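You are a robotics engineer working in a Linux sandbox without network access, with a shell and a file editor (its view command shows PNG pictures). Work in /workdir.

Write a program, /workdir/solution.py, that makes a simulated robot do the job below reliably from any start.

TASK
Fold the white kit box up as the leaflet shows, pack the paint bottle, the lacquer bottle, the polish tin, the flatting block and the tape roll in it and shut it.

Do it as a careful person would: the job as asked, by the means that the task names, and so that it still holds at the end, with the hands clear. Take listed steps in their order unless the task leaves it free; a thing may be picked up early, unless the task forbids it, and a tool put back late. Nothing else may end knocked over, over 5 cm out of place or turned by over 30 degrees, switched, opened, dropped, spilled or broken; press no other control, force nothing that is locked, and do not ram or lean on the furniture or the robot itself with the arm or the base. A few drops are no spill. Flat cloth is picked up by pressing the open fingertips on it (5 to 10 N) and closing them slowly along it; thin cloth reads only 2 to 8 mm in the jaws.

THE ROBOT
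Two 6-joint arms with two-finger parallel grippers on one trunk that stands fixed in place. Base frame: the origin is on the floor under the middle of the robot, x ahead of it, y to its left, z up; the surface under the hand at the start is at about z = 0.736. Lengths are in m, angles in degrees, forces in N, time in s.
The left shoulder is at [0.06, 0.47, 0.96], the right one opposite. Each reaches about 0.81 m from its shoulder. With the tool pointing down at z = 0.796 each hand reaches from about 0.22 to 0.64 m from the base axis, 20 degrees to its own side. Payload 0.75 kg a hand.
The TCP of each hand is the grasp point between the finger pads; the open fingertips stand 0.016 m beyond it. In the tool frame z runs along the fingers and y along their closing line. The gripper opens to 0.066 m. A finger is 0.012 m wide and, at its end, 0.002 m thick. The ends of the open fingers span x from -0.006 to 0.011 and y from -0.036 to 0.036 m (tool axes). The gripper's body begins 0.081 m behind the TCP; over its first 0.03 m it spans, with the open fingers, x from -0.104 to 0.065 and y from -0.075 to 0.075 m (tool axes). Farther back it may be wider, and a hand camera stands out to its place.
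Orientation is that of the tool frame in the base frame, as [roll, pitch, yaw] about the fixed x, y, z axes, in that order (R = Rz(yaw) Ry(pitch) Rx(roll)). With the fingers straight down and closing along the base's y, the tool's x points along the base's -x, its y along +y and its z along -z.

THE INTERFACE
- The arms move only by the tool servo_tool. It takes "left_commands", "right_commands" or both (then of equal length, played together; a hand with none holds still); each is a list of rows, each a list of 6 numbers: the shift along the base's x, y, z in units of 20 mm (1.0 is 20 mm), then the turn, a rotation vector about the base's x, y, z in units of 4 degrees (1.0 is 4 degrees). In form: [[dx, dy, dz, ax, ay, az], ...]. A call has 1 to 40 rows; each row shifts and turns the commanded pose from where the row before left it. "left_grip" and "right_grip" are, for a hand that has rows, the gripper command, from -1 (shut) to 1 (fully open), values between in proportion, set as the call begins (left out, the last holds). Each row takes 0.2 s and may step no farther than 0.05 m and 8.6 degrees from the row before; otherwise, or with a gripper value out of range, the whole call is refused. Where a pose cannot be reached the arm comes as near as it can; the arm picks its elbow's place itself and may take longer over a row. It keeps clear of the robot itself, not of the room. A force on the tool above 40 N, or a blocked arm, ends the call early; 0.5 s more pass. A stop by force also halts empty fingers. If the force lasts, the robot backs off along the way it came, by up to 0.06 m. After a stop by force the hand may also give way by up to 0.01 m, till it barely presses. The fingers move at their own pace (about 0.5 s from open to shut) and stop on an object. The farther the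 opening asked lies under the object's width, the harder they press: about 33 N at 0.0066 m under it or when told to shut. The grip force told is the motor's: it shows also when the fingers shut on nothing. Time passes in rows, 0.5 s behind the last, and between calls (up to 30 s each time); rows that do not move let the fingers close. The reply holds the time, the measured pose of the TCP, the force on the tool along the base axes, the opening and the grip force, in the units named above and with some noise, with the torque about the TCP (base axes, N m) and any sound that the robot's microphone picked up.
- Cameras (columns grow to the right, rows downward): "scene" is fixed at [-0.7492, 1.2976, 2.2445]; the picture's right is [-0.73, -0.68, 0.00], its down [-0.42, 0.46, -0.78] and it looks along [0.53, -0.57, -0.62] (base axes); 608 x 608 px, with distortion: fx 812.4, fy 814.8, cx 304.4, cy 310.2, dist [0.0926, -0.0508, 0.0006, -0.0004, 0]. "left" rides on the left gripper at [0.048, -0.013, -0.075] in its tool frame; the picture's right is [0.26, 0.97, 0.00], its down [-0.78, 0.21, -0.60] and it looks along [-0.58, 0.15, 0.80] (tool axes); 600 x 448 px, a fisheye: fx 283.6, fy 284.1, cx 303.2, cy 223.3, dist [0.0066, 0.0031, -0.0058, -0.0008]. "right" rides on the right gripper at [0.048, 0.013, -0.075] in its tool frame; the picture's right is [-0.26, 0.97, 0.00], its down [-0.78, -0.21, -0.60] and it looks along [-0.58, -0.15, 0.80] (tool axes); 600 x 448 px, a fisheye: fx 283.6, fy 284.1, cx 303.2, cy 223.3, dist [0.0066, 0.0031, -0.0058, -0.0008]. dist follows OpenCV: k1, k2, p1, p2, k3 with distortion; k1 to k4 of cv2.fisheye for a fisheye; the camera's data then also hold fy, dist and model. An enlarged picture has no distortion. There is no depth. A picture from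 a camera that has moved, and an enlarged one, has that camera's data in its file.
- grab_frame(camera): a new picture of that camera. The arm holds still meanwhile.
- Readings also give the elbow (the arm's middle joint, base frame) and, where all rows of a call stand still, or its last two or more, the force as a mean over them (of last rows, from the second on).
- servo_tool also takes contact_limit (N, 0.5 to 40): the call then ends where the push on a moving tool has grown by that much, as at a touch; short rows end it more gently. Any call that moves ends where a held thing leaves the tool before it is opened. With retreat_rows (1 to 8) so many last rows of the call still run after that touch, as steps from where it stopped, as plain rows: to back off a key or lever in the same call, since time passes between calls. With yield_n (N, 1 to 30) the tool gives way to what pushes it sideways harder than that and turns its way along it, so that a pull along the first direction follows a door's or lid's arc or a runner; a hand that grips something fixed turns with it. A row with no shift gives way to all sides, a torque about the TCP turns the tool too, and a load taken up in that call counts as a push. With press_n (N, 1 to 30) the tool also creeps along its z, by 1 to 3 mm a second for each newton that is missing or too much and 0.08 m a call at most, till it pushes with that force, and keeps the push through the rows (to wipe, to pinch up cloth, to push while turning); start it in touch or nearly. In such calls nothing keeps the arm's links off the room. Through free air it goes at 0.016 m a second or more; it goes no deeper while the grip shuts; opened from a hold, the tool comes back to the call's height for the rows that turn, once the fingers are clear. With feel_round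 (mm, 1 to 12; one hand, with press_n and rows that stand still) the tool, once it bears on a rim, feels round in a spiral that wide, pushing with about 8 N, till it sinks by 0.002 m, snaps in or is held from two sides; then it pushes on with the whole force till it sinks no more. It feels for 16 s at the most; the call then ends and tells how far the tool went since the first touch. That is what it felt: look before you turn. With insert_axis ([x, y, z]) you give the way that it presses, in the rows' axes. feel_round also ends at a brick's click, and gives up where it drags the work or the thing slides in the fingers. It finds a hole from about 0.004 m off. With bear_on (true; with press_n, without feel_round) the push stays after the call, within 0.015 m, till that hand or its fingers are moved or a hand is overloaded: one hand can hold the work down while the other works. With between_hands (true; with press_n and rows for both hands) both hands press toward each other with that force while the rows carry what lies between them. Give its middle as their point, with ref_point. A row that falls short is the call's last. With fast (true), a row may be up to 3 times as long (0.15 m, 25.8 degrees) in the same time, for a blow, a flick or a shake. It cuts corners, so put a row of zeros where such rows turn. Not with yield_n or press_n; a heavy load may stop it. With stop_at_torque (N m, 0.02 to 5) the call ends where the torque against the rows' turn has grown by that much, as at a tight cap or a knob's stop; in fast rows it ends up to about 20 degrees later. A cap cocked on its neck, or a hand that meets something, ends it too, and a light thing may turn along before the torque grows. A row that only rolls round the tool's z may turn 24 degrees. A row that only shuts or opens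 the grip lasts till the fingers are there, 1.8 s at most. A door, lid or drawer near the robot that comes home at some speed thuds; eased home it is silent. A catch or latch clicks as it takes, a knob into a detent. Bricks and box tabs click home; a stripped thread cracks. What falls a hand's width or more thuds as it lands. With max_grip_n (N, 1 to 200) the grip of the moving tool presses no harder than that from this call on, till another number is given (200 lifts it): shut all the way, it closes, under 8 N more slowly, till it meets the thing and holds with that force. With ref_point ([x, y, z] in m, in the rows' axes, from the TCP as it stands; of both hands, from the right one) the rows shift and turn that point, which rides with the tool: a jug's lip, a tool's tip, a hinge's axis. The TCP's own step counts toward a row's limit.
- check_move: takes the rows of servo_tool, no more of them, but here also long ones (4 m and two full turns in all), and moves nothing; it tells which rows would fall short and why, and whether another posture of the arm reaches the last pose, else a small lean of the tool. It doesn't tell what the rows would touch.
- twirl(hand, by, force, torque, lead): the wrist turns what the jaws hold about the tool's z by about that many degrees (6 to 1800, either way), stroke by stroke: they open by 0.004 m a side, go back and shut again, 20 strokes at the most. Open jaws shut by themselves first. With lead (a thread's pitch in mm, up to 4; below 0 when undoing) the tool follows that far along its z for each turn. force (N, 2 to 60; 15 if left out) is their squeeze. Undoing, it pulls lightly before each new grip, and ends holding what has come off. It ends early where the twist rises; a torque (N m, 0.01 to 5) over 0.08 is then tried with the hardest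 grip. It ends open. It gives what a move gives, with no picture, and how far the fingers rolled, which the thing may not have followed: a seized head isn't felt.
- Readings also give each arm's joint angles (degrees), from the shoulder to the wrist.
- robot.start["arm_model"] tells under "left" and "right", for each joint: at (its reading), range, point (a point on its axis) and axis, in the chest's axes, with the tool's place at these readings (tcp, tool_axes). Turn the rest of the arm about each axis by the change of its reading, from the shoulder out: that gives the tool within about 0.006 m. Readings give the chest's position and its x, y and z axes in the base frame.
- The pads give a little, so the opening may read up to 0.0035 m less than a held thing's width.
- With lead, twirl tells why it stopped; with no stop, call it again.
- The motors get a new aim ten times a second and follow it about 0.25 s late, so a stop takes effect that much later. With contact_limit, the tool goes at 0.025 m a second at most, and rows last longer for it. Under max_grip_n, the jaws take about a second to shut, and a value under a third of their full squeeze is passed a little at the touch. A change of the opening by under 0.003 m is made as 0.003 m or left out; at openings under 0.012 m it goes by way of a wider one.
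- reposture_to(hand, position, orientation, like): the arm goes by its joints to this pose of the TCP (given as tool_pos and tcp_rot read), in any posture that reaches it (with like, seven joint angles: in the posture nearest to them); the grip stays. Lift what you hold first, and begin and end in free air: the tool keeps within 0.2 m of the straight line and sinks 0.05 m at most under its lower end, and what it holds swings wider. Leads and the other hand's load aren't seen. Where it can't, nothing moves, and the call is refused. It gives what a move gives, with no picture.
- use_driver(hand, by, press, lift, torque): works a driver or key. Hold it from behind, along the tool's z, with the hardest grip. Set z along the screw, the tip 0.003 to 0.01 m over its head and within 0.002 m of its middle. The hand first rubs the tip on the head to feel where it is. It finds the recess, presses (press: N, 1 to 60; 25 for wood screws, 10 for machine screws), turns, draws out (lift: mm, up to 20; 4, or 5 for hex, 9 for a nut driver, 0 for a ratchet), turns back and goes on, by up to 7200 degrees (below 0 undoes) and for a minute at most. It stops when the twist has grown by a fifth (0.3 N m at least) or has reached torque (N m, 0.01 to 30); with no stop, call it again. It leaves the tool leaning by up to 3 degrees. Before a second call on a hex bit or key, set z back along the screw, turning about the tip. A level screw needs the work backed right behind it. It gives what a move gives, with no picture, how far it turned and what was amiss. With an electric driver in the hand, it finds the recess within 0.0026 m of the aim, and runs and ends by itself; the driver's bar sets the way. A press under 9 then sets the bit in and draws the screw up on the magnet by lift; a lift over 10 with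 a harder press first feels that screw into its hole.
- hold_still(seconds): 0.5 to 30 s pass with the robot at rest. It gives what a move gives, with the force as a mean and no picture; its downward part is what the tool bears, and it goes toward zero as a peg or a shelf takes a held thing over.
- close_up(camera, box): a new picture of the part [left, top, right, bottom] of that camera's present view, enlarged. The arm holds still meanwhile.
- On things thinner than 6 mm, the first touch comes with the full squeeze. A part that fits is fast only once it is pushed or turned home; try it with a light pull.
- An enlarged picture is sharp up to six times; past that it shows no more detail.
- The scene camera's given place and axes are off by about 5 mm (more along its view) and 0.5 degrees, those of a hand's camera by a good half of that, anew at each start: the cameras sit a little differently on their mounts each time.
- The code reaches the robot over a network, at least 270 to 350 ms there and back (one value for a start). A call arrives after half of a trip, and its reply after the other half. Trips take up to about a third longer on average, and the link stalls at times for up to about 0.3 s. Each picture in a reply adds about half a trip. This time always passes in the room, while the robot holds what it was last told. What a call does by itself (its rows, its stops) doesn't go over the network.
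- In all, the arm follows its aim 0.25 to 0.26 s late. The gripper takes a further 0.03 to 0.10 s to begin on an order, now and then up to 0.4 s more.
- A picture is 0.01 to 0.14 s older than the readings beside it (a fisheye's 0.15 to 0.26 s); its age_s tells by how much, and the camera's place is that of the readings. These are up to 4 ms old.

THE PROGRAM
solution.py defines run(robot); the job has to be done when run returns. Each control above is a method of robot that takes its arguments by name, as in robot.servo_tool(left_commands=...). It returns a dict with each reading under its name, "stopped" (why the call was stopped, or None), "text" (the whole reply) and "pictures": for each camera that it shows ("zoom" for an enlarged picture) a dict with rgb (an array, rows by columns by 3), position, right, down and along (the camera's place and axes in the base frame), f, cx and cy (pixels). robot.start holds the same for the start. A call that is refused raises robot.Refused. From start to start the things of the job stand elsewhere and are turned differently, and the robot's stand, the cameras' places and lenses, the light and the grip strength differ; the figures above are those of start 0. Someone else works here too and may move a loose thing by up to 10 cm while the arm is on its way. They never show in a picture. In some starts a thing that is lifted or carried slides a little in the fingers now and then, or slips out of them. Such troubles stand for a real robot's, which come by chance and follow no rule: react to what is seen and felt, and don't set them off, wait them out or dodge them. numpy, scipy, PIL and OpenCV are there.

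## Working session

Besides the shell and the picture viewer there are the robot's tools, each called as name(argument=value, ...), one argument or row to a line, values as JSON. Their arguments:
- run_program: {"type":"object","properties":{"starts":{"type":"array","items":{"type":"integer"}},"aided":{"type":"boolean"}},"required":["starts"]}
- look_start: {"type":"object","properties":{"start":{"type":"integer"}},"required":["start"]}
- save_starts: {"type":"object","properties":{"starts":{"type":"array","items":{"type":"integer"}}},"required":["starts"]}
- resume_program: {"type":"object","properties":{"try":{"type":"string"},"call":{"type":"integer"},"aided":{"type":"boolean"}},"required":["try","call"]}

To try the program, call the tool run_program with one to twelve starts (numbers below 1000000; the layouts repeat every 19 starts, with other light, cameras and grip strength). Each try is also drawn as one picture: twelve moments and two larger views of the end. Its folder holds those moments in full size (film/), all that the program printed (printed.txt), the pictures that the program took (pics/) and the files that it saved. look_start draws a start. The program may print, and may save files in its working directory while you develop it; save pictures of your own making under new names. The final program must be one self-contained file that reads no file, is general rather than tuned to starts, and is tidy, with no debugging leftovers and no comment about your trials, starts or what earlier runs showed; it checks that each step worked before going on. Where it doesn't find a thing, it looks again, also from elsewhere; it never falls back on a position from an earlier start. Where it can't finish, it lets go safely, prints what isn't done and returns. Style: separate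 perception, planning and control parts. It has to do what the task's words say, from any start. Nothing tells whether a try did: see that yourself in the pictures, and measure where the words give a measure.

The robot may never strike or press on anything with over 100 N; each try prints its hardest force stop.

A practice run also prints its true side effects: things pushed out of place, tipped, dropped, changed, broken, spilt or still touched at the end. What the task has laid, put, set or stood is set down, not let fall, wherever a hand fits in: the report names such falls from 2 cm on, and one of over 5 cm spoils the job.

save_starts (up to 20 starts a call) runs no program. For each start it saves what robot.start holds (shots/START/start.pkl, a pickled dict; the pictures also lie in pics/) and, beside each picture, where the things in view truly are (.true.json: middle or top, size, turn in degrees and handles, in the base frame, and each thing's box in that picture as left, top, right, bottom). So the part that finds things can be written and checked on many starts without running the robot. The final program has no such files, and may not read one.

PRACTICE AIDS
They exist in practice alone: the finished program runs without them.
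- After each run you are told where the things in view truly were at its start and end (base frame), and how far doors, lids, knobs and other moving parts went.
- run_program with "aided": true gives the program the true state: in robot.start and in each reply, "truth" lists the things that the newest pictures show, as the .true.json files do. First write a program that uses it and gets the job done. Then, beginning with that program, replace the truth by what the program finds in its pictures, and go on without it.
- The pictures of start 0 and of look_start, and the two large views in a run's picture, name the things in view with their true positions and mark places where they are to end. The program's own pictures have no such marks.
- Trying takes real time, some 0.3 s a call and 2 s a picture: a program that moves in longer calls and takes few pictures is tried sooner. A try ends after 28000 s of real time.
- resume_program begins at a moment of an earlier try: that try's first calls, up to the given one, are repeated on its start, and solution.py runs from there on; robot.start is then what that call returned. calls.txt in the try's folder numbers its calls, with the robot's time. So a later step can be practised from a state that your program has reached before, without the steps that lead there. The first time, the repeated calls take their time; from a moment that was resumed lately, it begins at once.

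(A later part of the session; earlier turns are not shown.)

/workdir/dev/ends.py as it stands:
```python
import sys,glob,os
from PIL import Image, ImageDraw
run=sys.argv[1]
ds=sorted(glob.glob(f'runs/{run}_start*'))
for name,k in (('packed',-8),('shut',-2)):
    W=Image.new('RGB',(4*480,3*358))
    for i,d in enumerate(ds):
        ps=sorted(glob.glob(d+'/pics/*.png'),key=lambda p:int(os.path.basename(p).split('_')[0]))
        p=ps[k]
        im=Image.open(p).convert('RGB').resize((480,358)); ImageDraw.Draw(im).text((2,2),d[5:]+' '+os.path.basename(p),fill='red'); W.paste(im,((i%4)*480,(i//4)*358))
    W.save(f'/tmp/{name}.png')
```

View /tmp/packed.png

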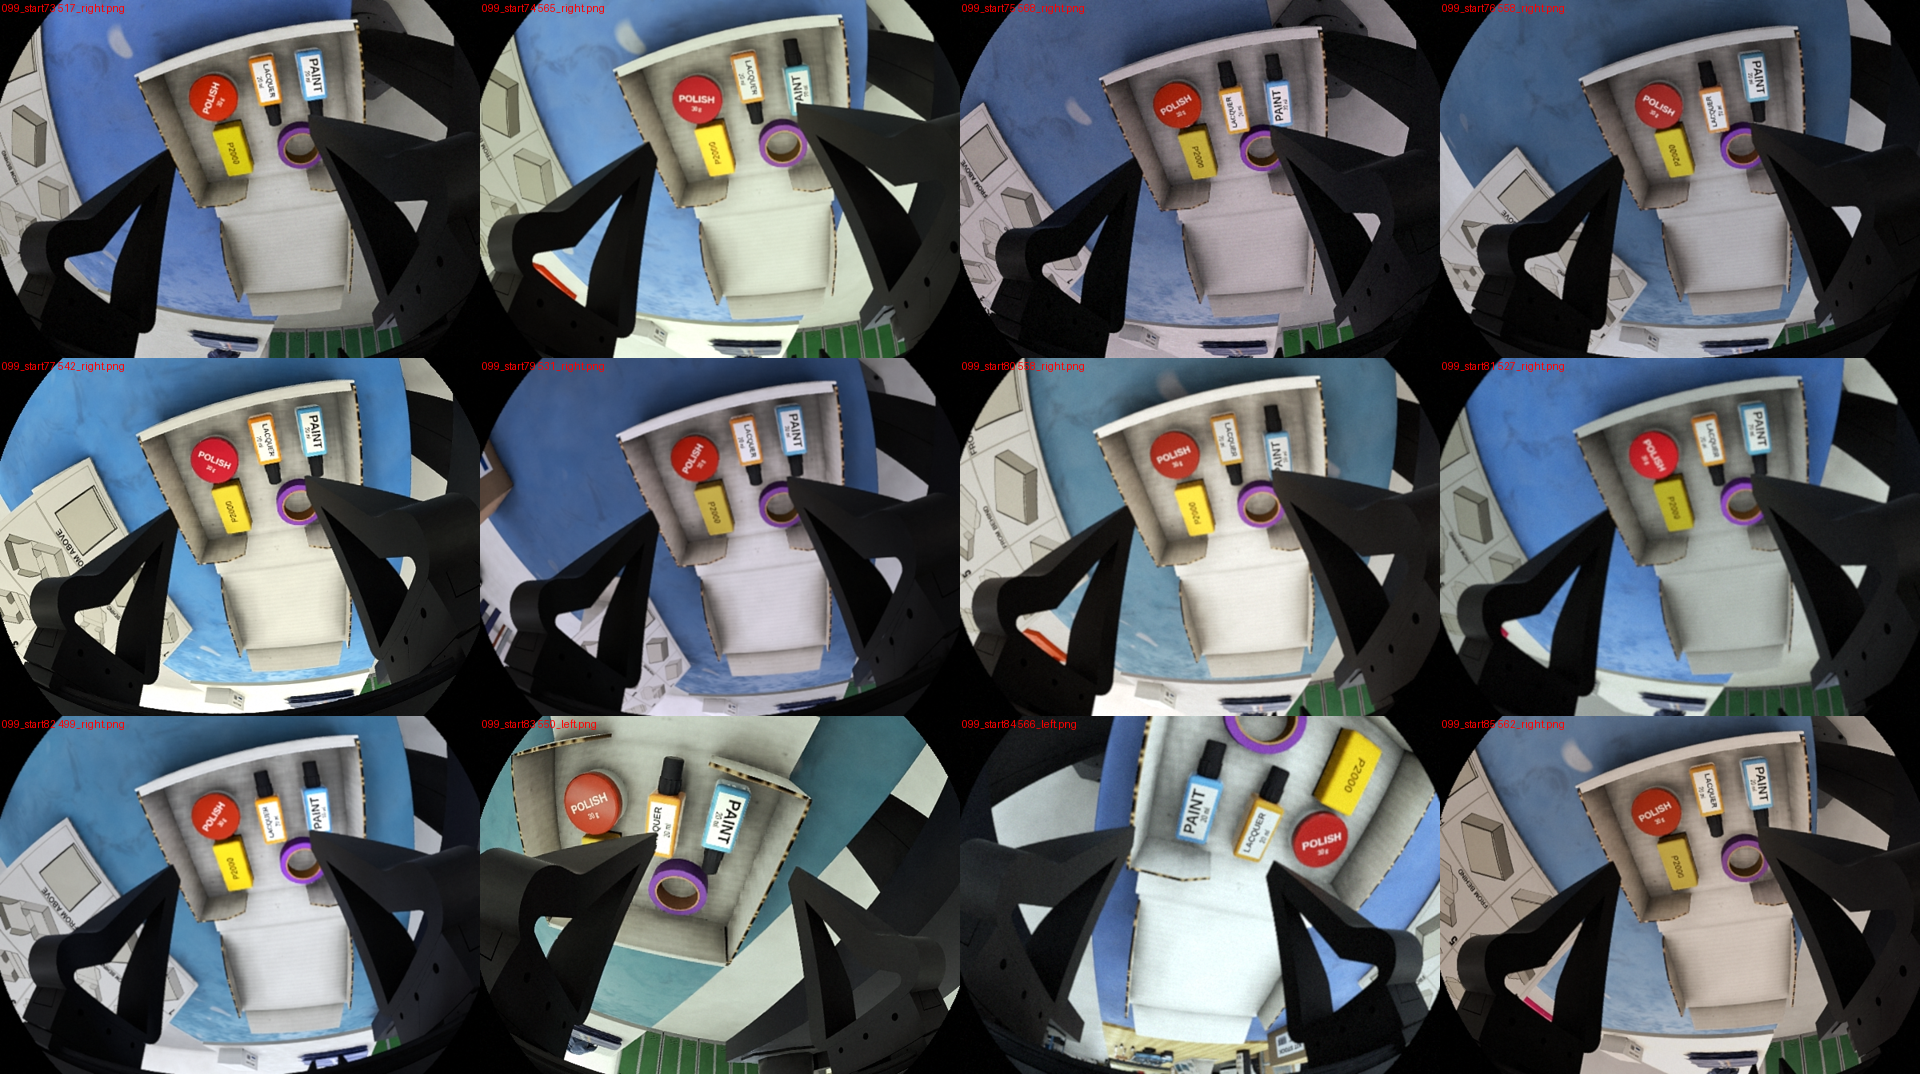

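View /tmp/shut.png

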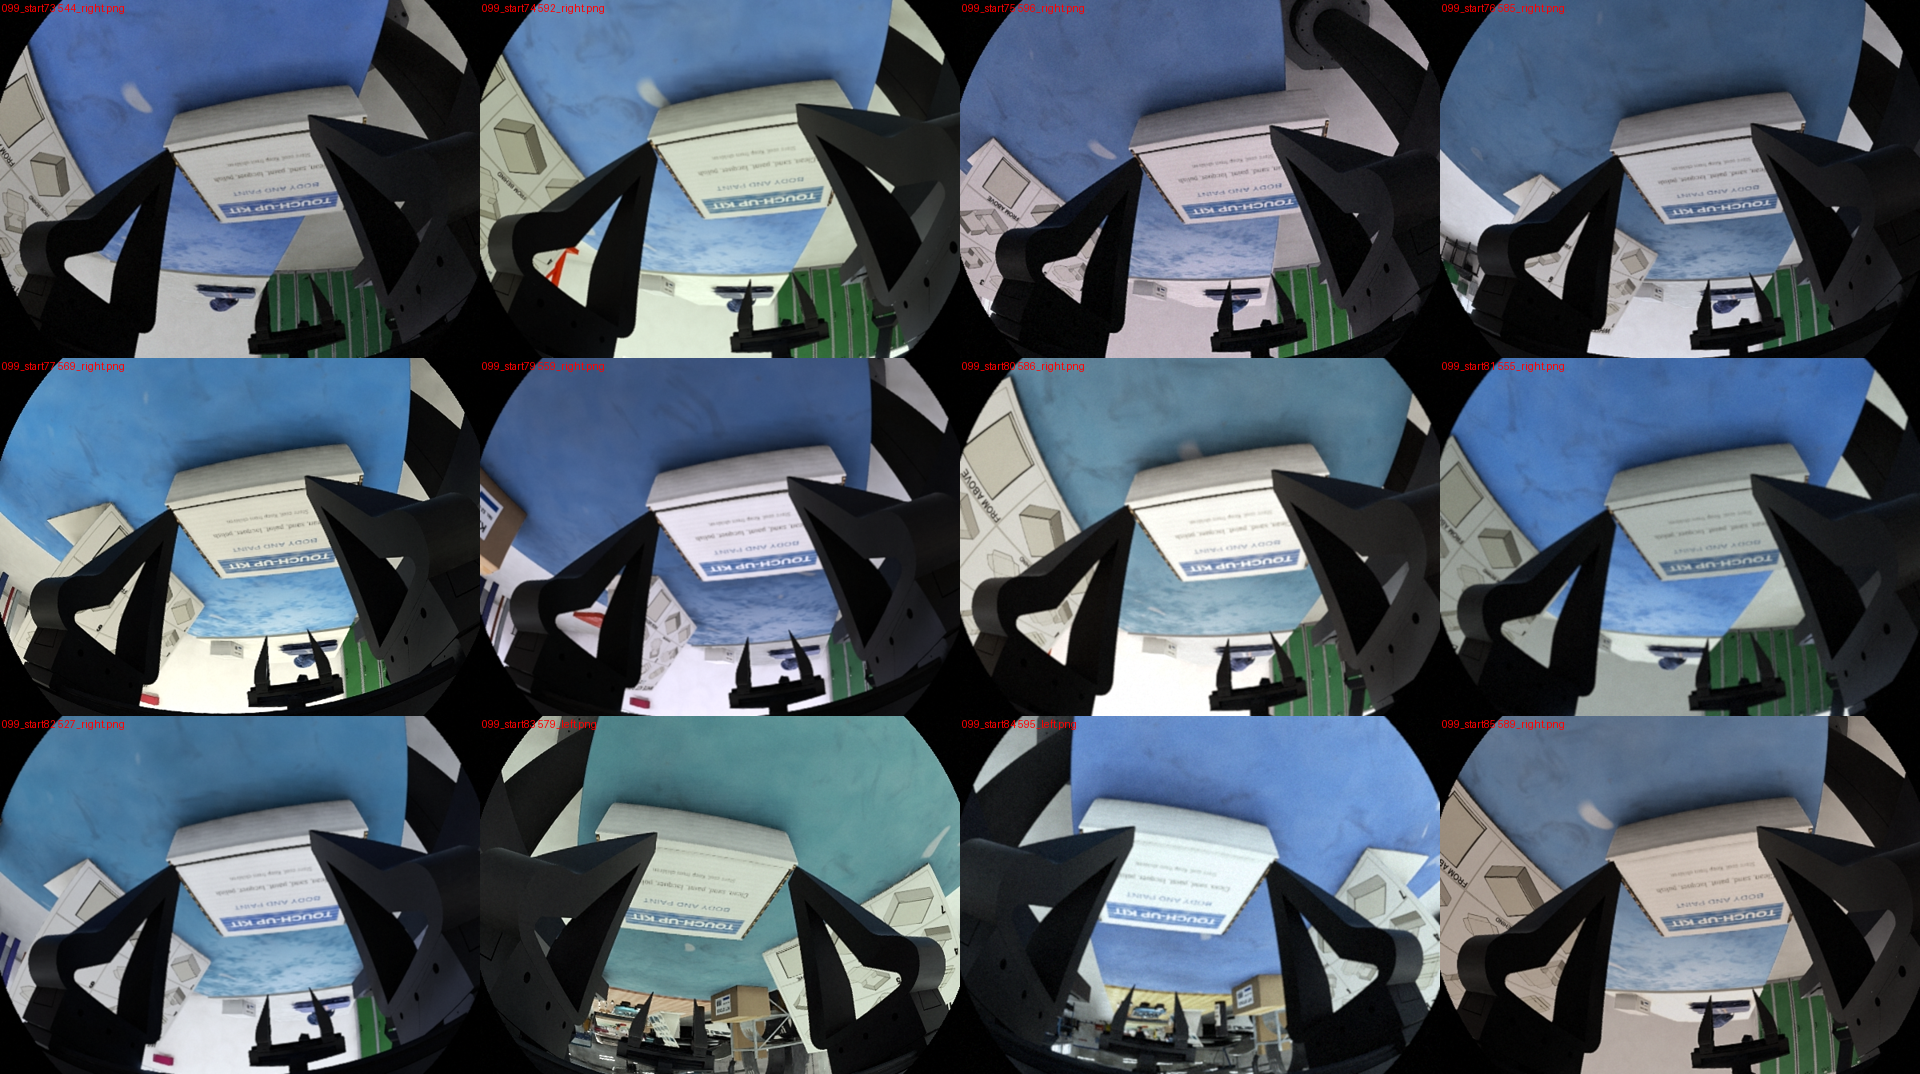

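View /workdir/runs/099_start75/film.png

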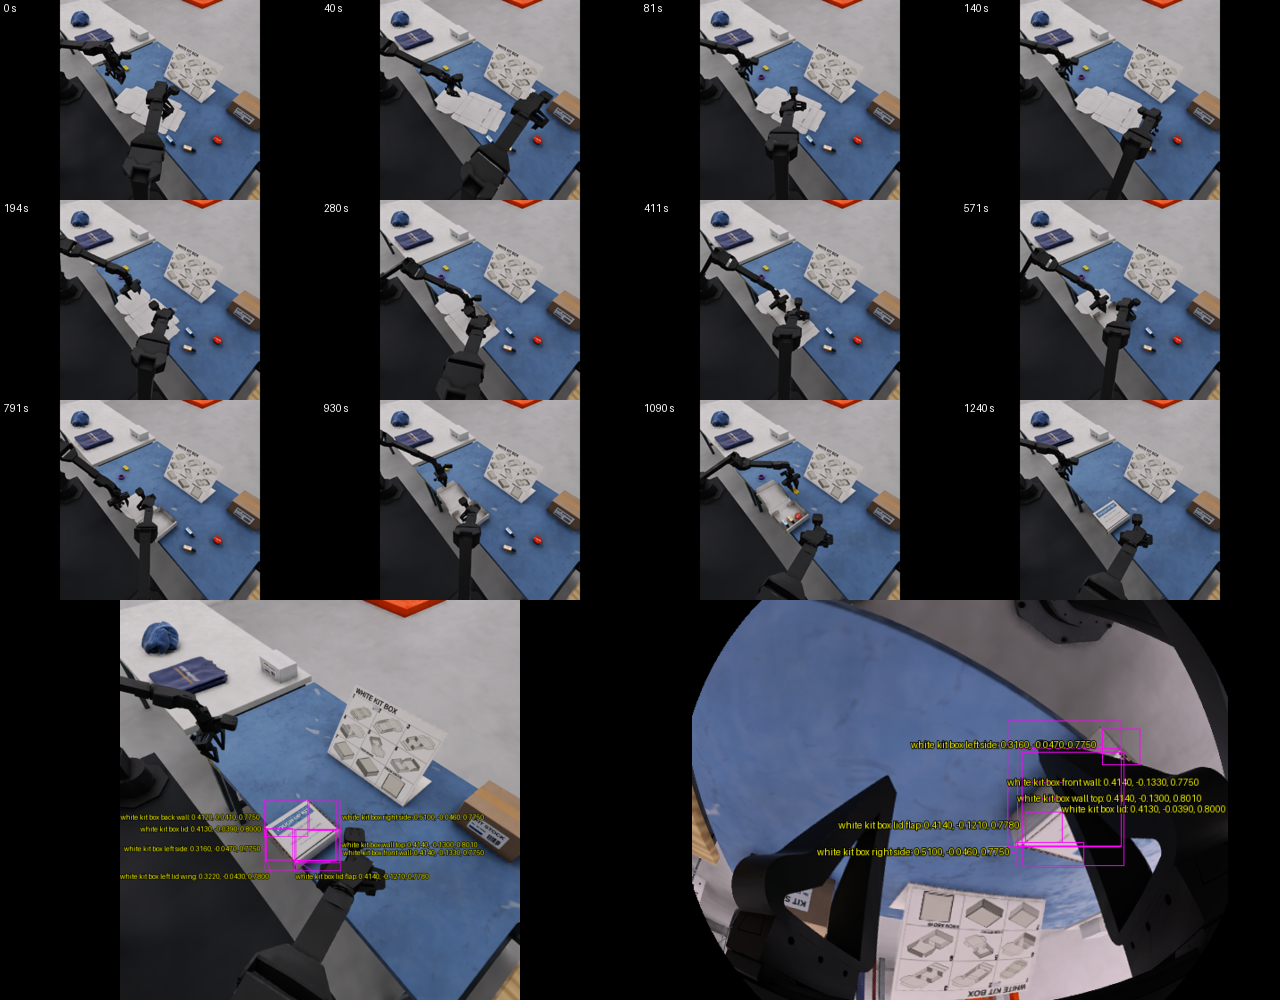

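View /workdir/runs/099_start83/film.png

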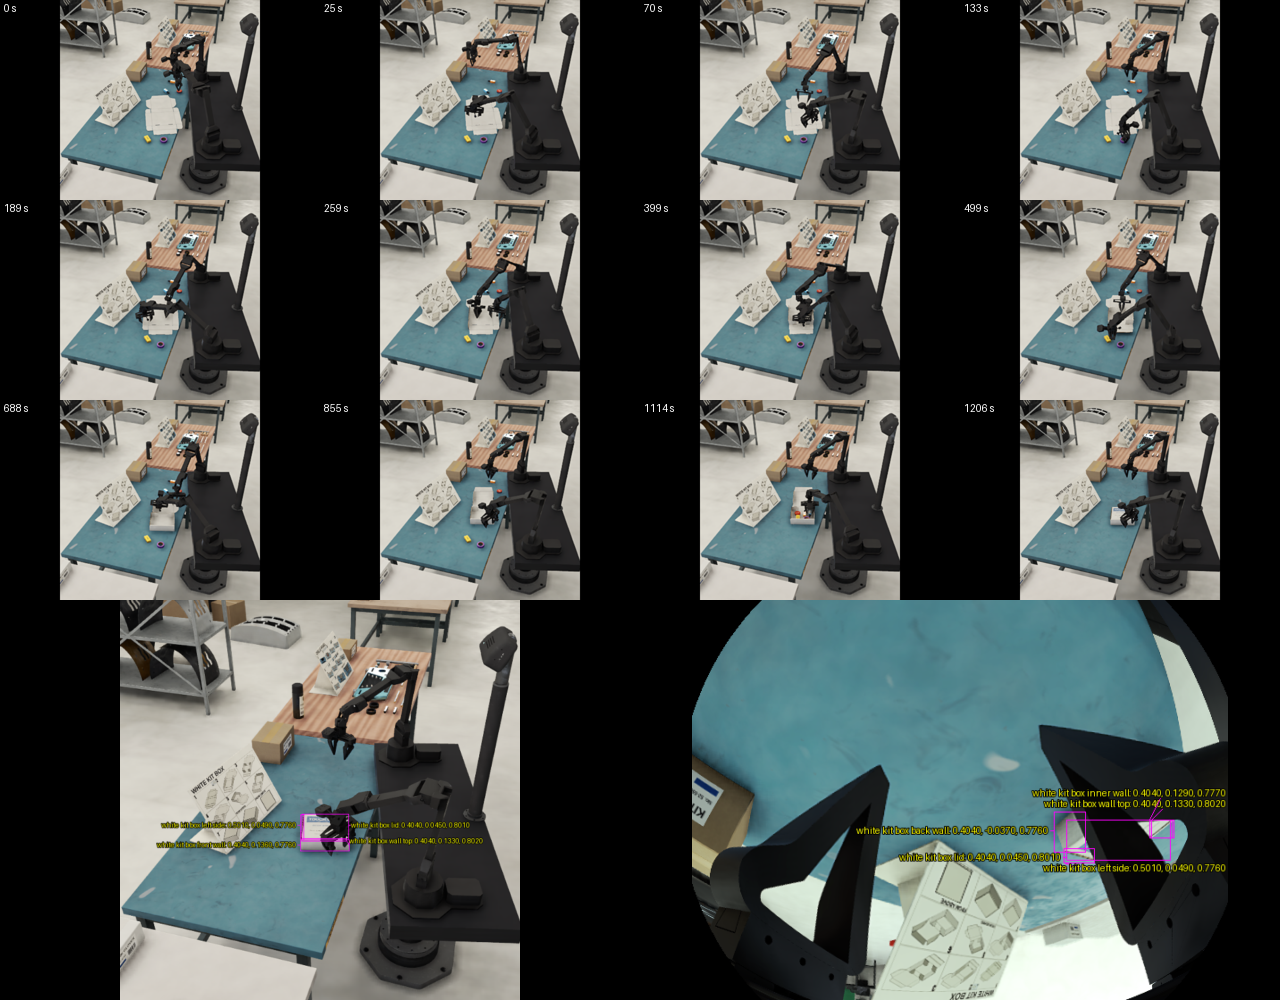

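```bash
cd /workdir; cat src/e_job.py
```

```text
# ============================================================== the job

class Worker:
    """Moves and looks in the box's frame."""

    def __init__(self, robot):
        self.scene = Scene()
        self.mover = Mover(robot, self.scene.calibration)
        self.pinned = None  # the hold that is being kept

    @property
    def box(self):
        return self.scene.box

    @property
    def folds(self):
        return self.scene.box.folds

    def hand(self, role):
        return hand_for(role, self.box)

    def where(self, role, across=0.0):
        """Where the tip is, or a point this far from it along the closing line."""
        return apply(inverse(self.box.place) @ self.mover.arms[self.hand(role)].tip, Y * across * self.box.side)

    def expect(self, folds=None, by=(0, 0, 0)):
        self.scene.box = self.box.changed(by, folds)

    def go(self, role, stops, width=None, **options):
        hand = self.hand(role)
        self.mover.move({hand: [stop.placed(self.box.place) for stop in stops]},
                        None if width is None else {hand: width}, **options)

    def travel(self, stops, width=None):
        """Lead the hands of these roles to their stops, over all that lies on the table."""
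        if self.pinned and self.pinned.role in stops:
            self.pinned = None
        self.mover.travel({self.hand(role): stop.placed(self.box.place) for role, stop in stops.items()},
                          clear_height(self.box), width)

    def look(self, roles, *searches):
        """Follow the box with these hands' cameras, from higher up as well if need be."""
        hands, views = [self.hand(role) for role in roles], []
        for shift in (None, pose((25, 0, 35))):
            if shift is not None:
                self.mover.move({hand: [Stop(shift @ self.mover.arms[hand].goal.tip)] for hand in hands}, free=True)
            views += [self.mover.view(hand) for hand in hands]
            if self.scene.see_box(views, searches):
                return
        raise Trouble("the box isn't seen as expected")

    def inspect(self, stops, *searches):
        self.travel(stops, FULL_OPEN)
        self.look(stops, *searches)

    def pin(self, hold, force=20.0):
        if self.pinned != hold:
            self.travel({hold.role: hold.stop(8)}, 0)
            self.go(hold.role, [hold.stop(3), hold.stop(3, force)], speed=40)
            self.pinned = hold

    def slide(self, roles, spot):
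        """Slide the box to a spot with the hands that have hold of it."""
        start, by = self.box, spot - self.box.spot
        moves = [start.changed(by * share).place @ inverse(start.place) for share in (0.25, 0.5, 0.75, 1)]
        arms = [self.mover.arms[self.hand(role)] for role in roles]
        ends = [moves[-1] @ arm.tip for arm in arms]
        self.mover.move({arm.name: [arm.goal.placed(move) for move in moves] for arm in arms}, speed=40)
        lags = [(end - arm.tip)[:3, 3] * (X + Y) for arm, end in zip(arms, ends)]
        self.mover.move({arm.name: [Stop(pose(lag) @ arm.goal.tip, arm.goal.push.clip(-DRAG_FORCE))]
                         for arm, lag in zip(arms, lags)}, speed=40)
        self.expect(by=by)

    def is_at(self, spot, slack):
        return (np.abs(spot - self.box.spot) < SPOT_SLACK * slack).all()

    def shift_tray(self, spot):
        """Slide the tray to a spot by its front wall."""
        for slack in (1, 1, 1.5, 2):
            self.inspect({FRONT: lookout(FRONT)})
            if self.is_at(spot, slack):
                return
            self.travel({FRONT: wall_grip()}, 40)
            check(self.mover.grip(self.hand(FRONT), 0) > 4, "the front wall isn't in the fingers")
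            self.slide([FRONT], spot)
            self.mover.grip(self.hand(FRONT), 40)
        raise Trouble("the tray doesn't slide")

    def rest(self, hands):
        away = [hand for hand in hands if not is_near(self.mover.arms[hand].goal.tip, rest_stop(hand).tip)]
        if away:
            self.mover.travel({hand: rest_stop(hand) for hand in away}, clear_height(self.box))

    def withdraw(self):
        """Let go of the card, and lead both hands back along their fingers and up."""
        hands, hold, self.pinned = HANDS, self.pinned, None
        if hold:
            hands = self.hand(1 - hold.role), self.hand(hold.role)
            self.go(hold.role, [hold.stop(3, 15)], speed=40)
        for hand in hands:
            arm = self.mover.arms[hand]
            if self.box and arm.tip[2, 3] < clear_height(self.box):
                if arm.pinching:
                    self.mover.grip(hand, max(arm.width + 8, 40))
                way = [Stop(arm.tip), Stop(pose(Z * 10) @ arm.tip @ pose(-Z * 50))]
                self.mover.move({hand: way}, speed=60, free=True)
        if self.box:
            self.rest(HANDS)

    def attempt(self, title, step, tries=4):
        for _ in range(tries):
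            try:
                step()
                return True
            except (Trouble, ValueError, cv2.error) as trouble:  # the last two, where a picture gives nothing to fit
                print(f"{title}: {trouble}")
                with suppress(Trouble):
                    self.withdraw()
        return False


class Packer(Worker):
    """Finds the blank and the things, and moves the things."""

    def survey(self, hands, shift=0):
        views = []
        for stops in zip(*(survey_stops(hand, shift) for hand in hands)):
            self.mover.travel(dict(zip(hands, stops)), ROUGH_TABLE_HEIGHT + 200)
            views += [self.mover.view(hand) for hand in hands]
        return views

    def find_all(self):
        scene = self.scene
        views = [self.mover.view(hand) for hand in HANDS] + self.survey(HANDS)
        for view in views:
            scene.see_blank(view)
        check(self.box, "the blank isn't found")
        for hand in HANDS:
            for stop in calibration_stops(hand, self.box):
                self.mover.travel({hand: stop}, self.box.height + 60)
                scene.see_blank(self.mover.view(hand))
            self.mover.travel({hand: rest_stop(hand)}, self.box.height + 60)
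            check(scene.calibration.count(hand) > 6, "too few pictures show the blank")
        for view in views:
            view.place = scene.calibration.camera(view)
        for name in KINDS:
            if not scene.see_item(name, views):
                self.search(name)
        scene.table = Table(views, scene.calibration.blanks[0], scene.items.values())

    def search(self, name):
        if not any(self.scene.see_item(name, self.survey(HANDS, shift)) for shift in (0, 190, -120)):
            raise Missing(f"the {name} isn't found")

    def hover_over(self, name, places):
        """Plan for a thing as it was last seen, and lead the hand over it; None if it is out of reach there."""
        plan = Handling(name, self.scene).plan(places())
        if plan.cost > HOPELESS:
            return None
        self.rest(set(HANDS) - {plan.hand})
        if not is_near(self.mover.arms[plan.hand].goal.tip, plan.way[0] @ HOVER):
            self.mover.travel({plan.hand: Stop(plan.way[0] @ HOVER)}, clear_height(self.box), FULL_OPEN)
        return plan

    def approach(self, name, places):
        """Come down over a thing until it is seen to stay put; returns the plan for it."""
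        for _ in range(5):
            plan = self.hover_over(name, places)
            if not (plan and self.scene.see_item(name, [self.mover.view(plan.hand)], 130)):
                self.search(name)
                continue
            plan = self.hover_over(name, places)
            if plan and (plan.dragged or self.stays_put(name, plan)):
                return plan
        raise Missing(f"the {name} isn't found within reach")

    def stays_put(self, name, plan):
        before = self.scene.items[name].point
        for offset in (CLOSE, HOVER):
            self.mover.travel({plan.hand: Stop(plan.way[0] @ offset)}, self.box.height, plan.width)
            if self.scene.see_item(name, [self.mover.view(plan.hand)], 20):
                return np.linalg.norm(self.scene.items[name].point - before) < 4
        return False

    def transfer(self, name, places):
        """Pick a thing up and set it down at one of the places that this function gives."""
        for _ in range(3):
            plan = self.approach(name, places)
            self.mover.settle(plan.hand)
            (self.drag if plan.dragged else self.carry)(name, plan.hand, [Stop(tip) for tip in plan.way])
            self.mover.move({plan.hand: [Stop(plan.way[-1] @ HOVER)]}, speed=70, free=True)
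            self.scene.items[name] = plan.place
            self.mover.grip(plan.hand, FULL_OPEN)
            if not plan.dragged:
                seen = self.scene.see_item(name, [self.mover.view(plan.hand)], 60)
                return check(seen, f"the {name} isn't seen where it was set down")
        raise Trouble(f"the {name} doesn't slide")

    def drag(self, name, hand, way):
        self.mover.grip(hand, 0)
        self.mover.move({hand: [stop._replace(push=-Z * 5) for stop in way[:1] + way]}, speed=40)

    def carry(self, name, hand, way):
        """Carry a thing along its way; if that is barred, set it down where it came from."""
        mover, arm = self.mover, self.mover.arms[hand]
        mover.move({hand: way[:1]}, speed=50)
        held = mover.grip(hand, 0, rest=7, force=ITEM_GRIP)
        check(abs(held - KINDS[name].width) < 7, f"the {name} isn't in the fingers")
        try:
            mover.move({hand: way[1:-1]}, speed=100)
        except Trouble as trouble:
            if not isinstance(trouble, Slip):
                mover.move({hand: arm.rest_of(way[::-1])}, speed=60)
            raise
        mover.move({hand: way[-1:]}, speed=50)
        check(arm.width > held - 5, f"the {name} has slipped out of the fingers")
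        mover.grip(hand, held + 9)

    def put_aside(self, name, needed):
        self.transfer(name, lambda: spare_places(name, self.scene, needed))

    def clear_ground(self):
        needed = swept_ground(self.box, work_spot(self.scene.table, self.box, *BLANK_SPOT))
        for name in KINDS:
            if needed.query(outline(name, self.scene.items[name])[:, :2])[0].min() < 12:
                self.put_aside(name, needed)

    def look_into_tray(self):
        self.rest([self.hand(BACK)])
        self.inspect({FRONT: TRAY_LOOKOUT})

    def pack(self, name):
        self.look_into_tray()
        try:
            self.transfer(name, lambda: berth(name, self.box))
        except Missing:
            self.uncover(name)
            raise
        check(is_packed(name, self.scene.items[name], self.box), f"the {name} lies askew")

    def uncover(self, name):
        """Slide the tray off a thing that may lie under its lid, put the thing aside and slide the tray back."""
        home = self.box
        self.rest(HANDS)
        self.attempt("slide the tray aside", partial(self.shift_tray, aside_spot(name, self.scene)))
        self.attempt(f"put the {name} aside", partial(self.put_aside, name, swept_ground(home, home.spot)), tries=2)
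        self.attempt("slide the tray back", partial(self.shift_tray, home.spot))

    def check_packing(self):
        """Look at all things in the tray once more, and pack again what is out of place."""
        self.look_into_tray()
        views = [self.mover.view(self.hand(FRONT))]
        self.travel({FRONT: STEEP_LOOKOUT})
        views.append(self.mover.view(self.hand(FRONT)))
        for name in BERTHS:
            if not (self.scene.see_item(name, views, 60) and is_packed(name, self.scene.items[name], self.box)):
                self.pack(name)


class Job(Packer):
    """Folds the box and shuts it."""

    def spot(self):
        """Where both hands reach what is to be folded next."""
        return work_spot(self.scene.table, self.box, *(LID_SPOT if self.folds["front"] > 80 else BLANK_SPOT))

    def lay_out(self):
        """Slide the blank to its spot under two fingertips."""
        for slack in (1, 1, 1, 1.5, 2):
            holds = [drag_hold(role, self.box, self.spot()) for role in (FRONT, BACK)]
            self.inspect({hold.role: hold.stop(90) for hold in holds})
            if self.is_at(self.spot(), slack):
                return
            self.travel({hold.role: hold.stop(8) for hold in holds}, 0)
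            for hold in holds:
                self.go(hold.role, [hold.stop(3), hold.stop(3, drag_force(hold, self.box, self.spot()))], speed=40)
            self.slide((FRONT, BACK), self.spot())
        raise Trouble("the blank doesn't slide")

    def keep_in_place(self):
        if self.is_at(self.spot(), 2.5):
            return
        self.withdraw()
        if self.folds["front"] > 80:
            self.shift_tray(self.spot())
        else:
            self.lay_out()

    def pry(self, name, crease):
        """Pin the card, and pry a panel off the table far enough for a finger to get under it."""
        leaf = LEAVES[name]
        role, search = 1 - leaf.hold.role, angles(crease, 0, leaf.wanted[1] + 30)
        self.inspect({role: leaf.lookout}, search)
        self.pin(leaf.hold)
        self.look([role], search)
        for force, drop in ((7, 6.5), (9, 6.5), (11, 2.5)):  # at last, the inner finger rides on the card
            if self.folds[crease] > PRIED:
                return
            way = self.reachable(role, partial(leaf.pry, force, drop))
            self.travel({role: way[0]}, leaf.width)
            for stop in way[1:]:  # in one sweep, the finger would lose its bite
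                self.go(role, [stop], speed=30)
            self.inspect({role: leaf.lookout}, search)
        check(self.folds[crease] > PRIED, "the finger slips off the edge")

    def reachable(self, role, way_for, lean_factors=(1, 1.5, 2, 2.5, 3)):
        """The way with the first of these leans of the fingers that the arm reaches."""
        ways = map(way_for, lean_factors)
        return min(ways, key=lambda way: way_strain(self.hand(role), [stop.placed(self.box.place).tip for stop in way]))

    def fold_leaf(self, name):
        """Raise a panel, and hold it bent over so that its crease sets."""
        self.keep_in_place()
        self.pry(name, name)
        leaf = LEAVES[name]
        role, (least, best), (angle, most) = 1 - leaf.hold.role, leaf.wanted, leaf.bends
        for _ in range(3):
            if self.folds[name] > least:
                return
            way = self.reachable(role, partial(leaf.bend, self.folds[name], angle))
            self.travel({role: way[0]}, leaf.width)
            self.go(role, way[1:-4], speed=60)
            self.mover.wait(leaf.seconds)
            self.go(role, way[-4:], speed=60)
            self.expect({name: best})
            self.inspect({role: leaf.lookout}, angles(name, 0, best + 30))
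            angle = min(angle + (best - self.folds[name]) * 1.3, most)
        check(self.folds[name] > least, "it springs back too far")

    def fold_ear(self, name):
        self.keep_in_place()
        hold = EAR_HOLDS[name.split()[0]]
        role, search = 1 - hold.role, angles(name, -12.5, 110)
        watch = {role: lookout(role, -40 if name.endswith("-") else 0)}
        self.inspect(watch, search)
        if self.pinned != hold:
            self.pin(hold)
            self.look([role], search)
        for _ in range(2):
            way = self.reachable(role, partial(ear_way, name), (1, 0.8, 0.6, 0.4))
            self.travel({role: way[0]}, EAR_WIDTH)
            self.go(role, way[1:-5], speed=60)
            self.mover.wait(12)
            self.go(role, way[-5:])
            self.expect({name: 88})
            self.inspect(watch, search)
            if self.folds[name] > 72:
                return
        raise Trouble("it springs back too far")

    def roll_front_wall(self):
        """Stand the front wall up, roll the inner wall over the ears and press its tabs home."""
        if self.folds["front"] > 10:
            self.inspect({FRONT: lookout(FRONT), BACK: lookout(BACK)}, FRONT_WALL_SHAPES)
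            self.pin(LEAVES["inner"].hold)
            self.look([FRONT])
        else:
            self.pry("inner", "rim")
        half_folded = self.folds["front"] > 35
        stages = roll_over_stages(half_folded)
        if half_folded:
            self.travel({FRONT: leading_tip(-165, 72, FULL_OPEN)}, FULL_OPEN)
        else:
            way = front_wall_way()
            self.travel({FRONT: way[0]}, 0)
            self.go(FRONT, way[1:], speed=60)
        self.expect(LOCKED)
        self.mover.clicks = 0
        for stop, width in stages:
            self.bear_down(stop, width)
        clicked = False
        for _ in range(3):
            with suppress(Overload):
                self.pinch_front_wall(stages[-1][0])
                clicked = self.press_tabs_home()
            if clicked:
                break
        self.travel({BACK: lookout(BACK)})
        self.mover.grip(self.hand(FRONT), FULL_OPEN)
        self.inspect({FRONT: lookout(FRONT), BACK: lookout(BACK)}, FRONT_WALL_SHAPES)
        doubled = self.folds["rim"] + self.folds["inner"] > 165
        check(self.folds["front"] > 80 and (clicked or doubled), "the tabs aren't home")
        self.expect(LOCKED)

    def bear_down(self, stop, width=None):
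        """Lead the front hand down toward a stop, pressing only moderately on what bars its way."""
        short = max(self.where(FRONT)[2] - 15 - stop.tip[2, 3], 0)
        self.go(FRONT, [stop.placed(pose(Z * short))], width, speed=50)

    def pinch_front_wall(self, stop):
        """Pinch the double wall flat; each time the fingers ease, they slide farther down it."""
        hand = self.hand(FRONT)
        arm = self.mover.arms[hand]
        for width in (26, 28, 30, 32, 32, 34, 34, 36, 36, 36):
            check(self.mover.grip(hand, 0) > 5, "the inner wall isn't in the fingers")
            if arm.width < 10 and self.where(FRONT)[2] < 28:
                return
            self.mover.grip(hand, width, rest=2)
            if self.where(FRONT)[2] > 26:
                if arm.force[2] < 6:  # on letting go, the robot has eased its arm
                    arm.restart()
                self.bear_down(stop)
        raise Trouble("the inner wall doesn't fold down")

    def press_tabs_home(self):
        """Bear on the rim and work the pinch; True once both tabs have clicked."""
        hand = self.hand(FRONT)
        for shift in (-0.5, -2.5, 1.5, -0.5):
            y = self.where(FRONT)[1] + shift
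            self.travel({BACK: on_rim(y, 10)})
            self.mover.settle(self.hand(BACK))
            self.go(BACK, [on_rim(y, 0), on_rim(y, 0, 20)], speed=30)
            for width in (13, 13, 18, 18):
                self.mover.grip(hand, width)
                self.mover.grip(hand, 0)
                if self.mover.clicks >= 2:
                    return True
                if self.where(BACK)[2] < WALL_HEIGHT - 7:
                    break
        return False

    def raise_back_wall(self):
        """Draw the tray back by its flap, then pull the lid up, taut, so that the back wall's crease gives."""
        search = angles("back", 0, 60)
        self.inspect({BACK: LEAVES["flap"].lookout, FRONT: lookout(FRONT)}, search)
        if self.folds["back"] > RAISED:
            return
        hand, flap = self.hand(BACK), self.folds["flap"]
        grip = flap_grip(self.folds["back"], 0, flap)
        self.travel({BACK: Stop(grip.tip @ pose(-Z * 35))}, 24)
        self.go(BACK, [grip], speed=50)
        check(self.mover.grip(hand, 0) > 1, "the flap isn't in the fingers")
        self.slide([BACK], np.array([self.spot()[0], TRAY_Y * self.box.side, 0]))
        self.inspect({FRONT: lookout(FRONT)})
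        self.pin(FLOOR_HOLD, 16)
        up, down = pull_up_ways(flap)
        self.expect({"back": 60})
        self.go(BACK, up, speed=80)
        self.mover.wait(8)
        self.go(BACK, down, speed=80)
        self.mover.grip(hand, 24)
        self.go(BACK, [Stop(down[-1].tip @ pose(-Z * 45))], free=True)
        self.expect({"back": 18})
        self.inspect({FRONT: TRAY_LOOKOUT}, search)
        check(self.folds["back"] > RAISED, "the back wall lies flat again")

    def fold_lid_over(self):
        """With the tray backed by one hand, stand the back wall up and fold the lid most of the way over."""
        self.travel({FRONT: tray_stop(-125, 50)}, 60)
        self.go(FRONT, [tray_stop(-100, 38), tray_stop(-89, 38)], speed=50)
        way, straddle = lid_ways(self.folds["back"], self.folds["lid"])
        self.travel({BACK: way[0]}, PUSH_WIDTH)
        self.expect({"back": 90, "lid": 0})
        self.go(BACK, way[1:], speed=60)
        self.go(BACK, straddle[:1], STRADDLE_WIDTH, speed=60)
        self.go(BACK, straddle[1:], speed=40)
        self.go(FRONT, [tray_stop(-135, 40), tray_stop(-145, 150)], free=True)

    def tuck_flap_in(self):
        """Push the flap in and lead the lid down; the tray ends against the finger behind its back wall."""
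        self.expect({"back": 90, "lid": 47})
        self.travel({FRONT: LANDING_WAY[0]}, TUCK_WIDTH)
        for stops in (LANDING_WAY[1:], TUCKING_WAY):
            self.expect(by=np.r_[self.box.place[:2, 1] * (self.where(BACK, STRADDLE_WIDTH / 2)[1] - 88), 0])
            self.go(FRONT, stops, speed=50)
        self.expect(SHUT)

    def lid_angle(self, lookouts):
        self.inspect(lookouts, LID_SHAPES if self.folds["back"] > 45 else angles("back", 0, 45))
        return self.folds["back"] + self.folds["lid"]

    def shut(self):
        front, both = {FRONT: lookout(FRONT)}, {role: lookout(role) for role in (FRONT, BACK)}
        if self.lid_angle(front | {BACK: HIGH_LOOKOUT}) < 168:
            self.fold_lid_over()
            for _ in range(3):
                self.tuck_flap_in()
                if self.lid_angle(front) > 168:
                    break
            check(self.lid_angle(both) > 168, "the flap isn't in")
        self.travel({FRONT: on_top(75)}, 0)
        self.go(FRONT, [on_top(WALL_HEIGHT + 1)], speed=30, rest=3)
        check(self.lid_angle(both) > 175, "the lid doesn't stay down")

    def steps(self):
        ears = [f"{end} ear{sign}" for end in ("front", "back") for sign in "-+"]
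        return [("find the blank and the things", self.find_all), ("make room", self.clear_ground),
                ("lay the blank out", self.lay_out),
                *((f"fold {name}", partial(self.fold_leaf, name)) for name in ("side+", "side-")),
                *((f"fold {name}", partial(self.fold_ear, name)) for name in ears),
                ("lock the front wall", self.roll_front_wall), ("shift the tray", lambda: self.shift_tray(self.spot())),
                *((f"fold {name}", partial(self.fold_leaf, name)) for name in ("wing+", "wing-", "flap")),
                ("raise the back wall", self.raise_back_wall),
                *((f"pack the {name}", partial(self.pack, name)) for name in BERTHS),
                ("check the packing", self.check_packing), ("shut the lid", self.shut)]


def run(robot):
    job = Job(robot)
    steps = job.steps()
    while steps and job.attempt(*steps[0]):
        steps.pop(0)
    with suppress(Trouble):
        job.withdraw()
    print("Not done: " + ", ".join(title for title, _ in steps) if steps else "The box is folded, packed and shut.")
```

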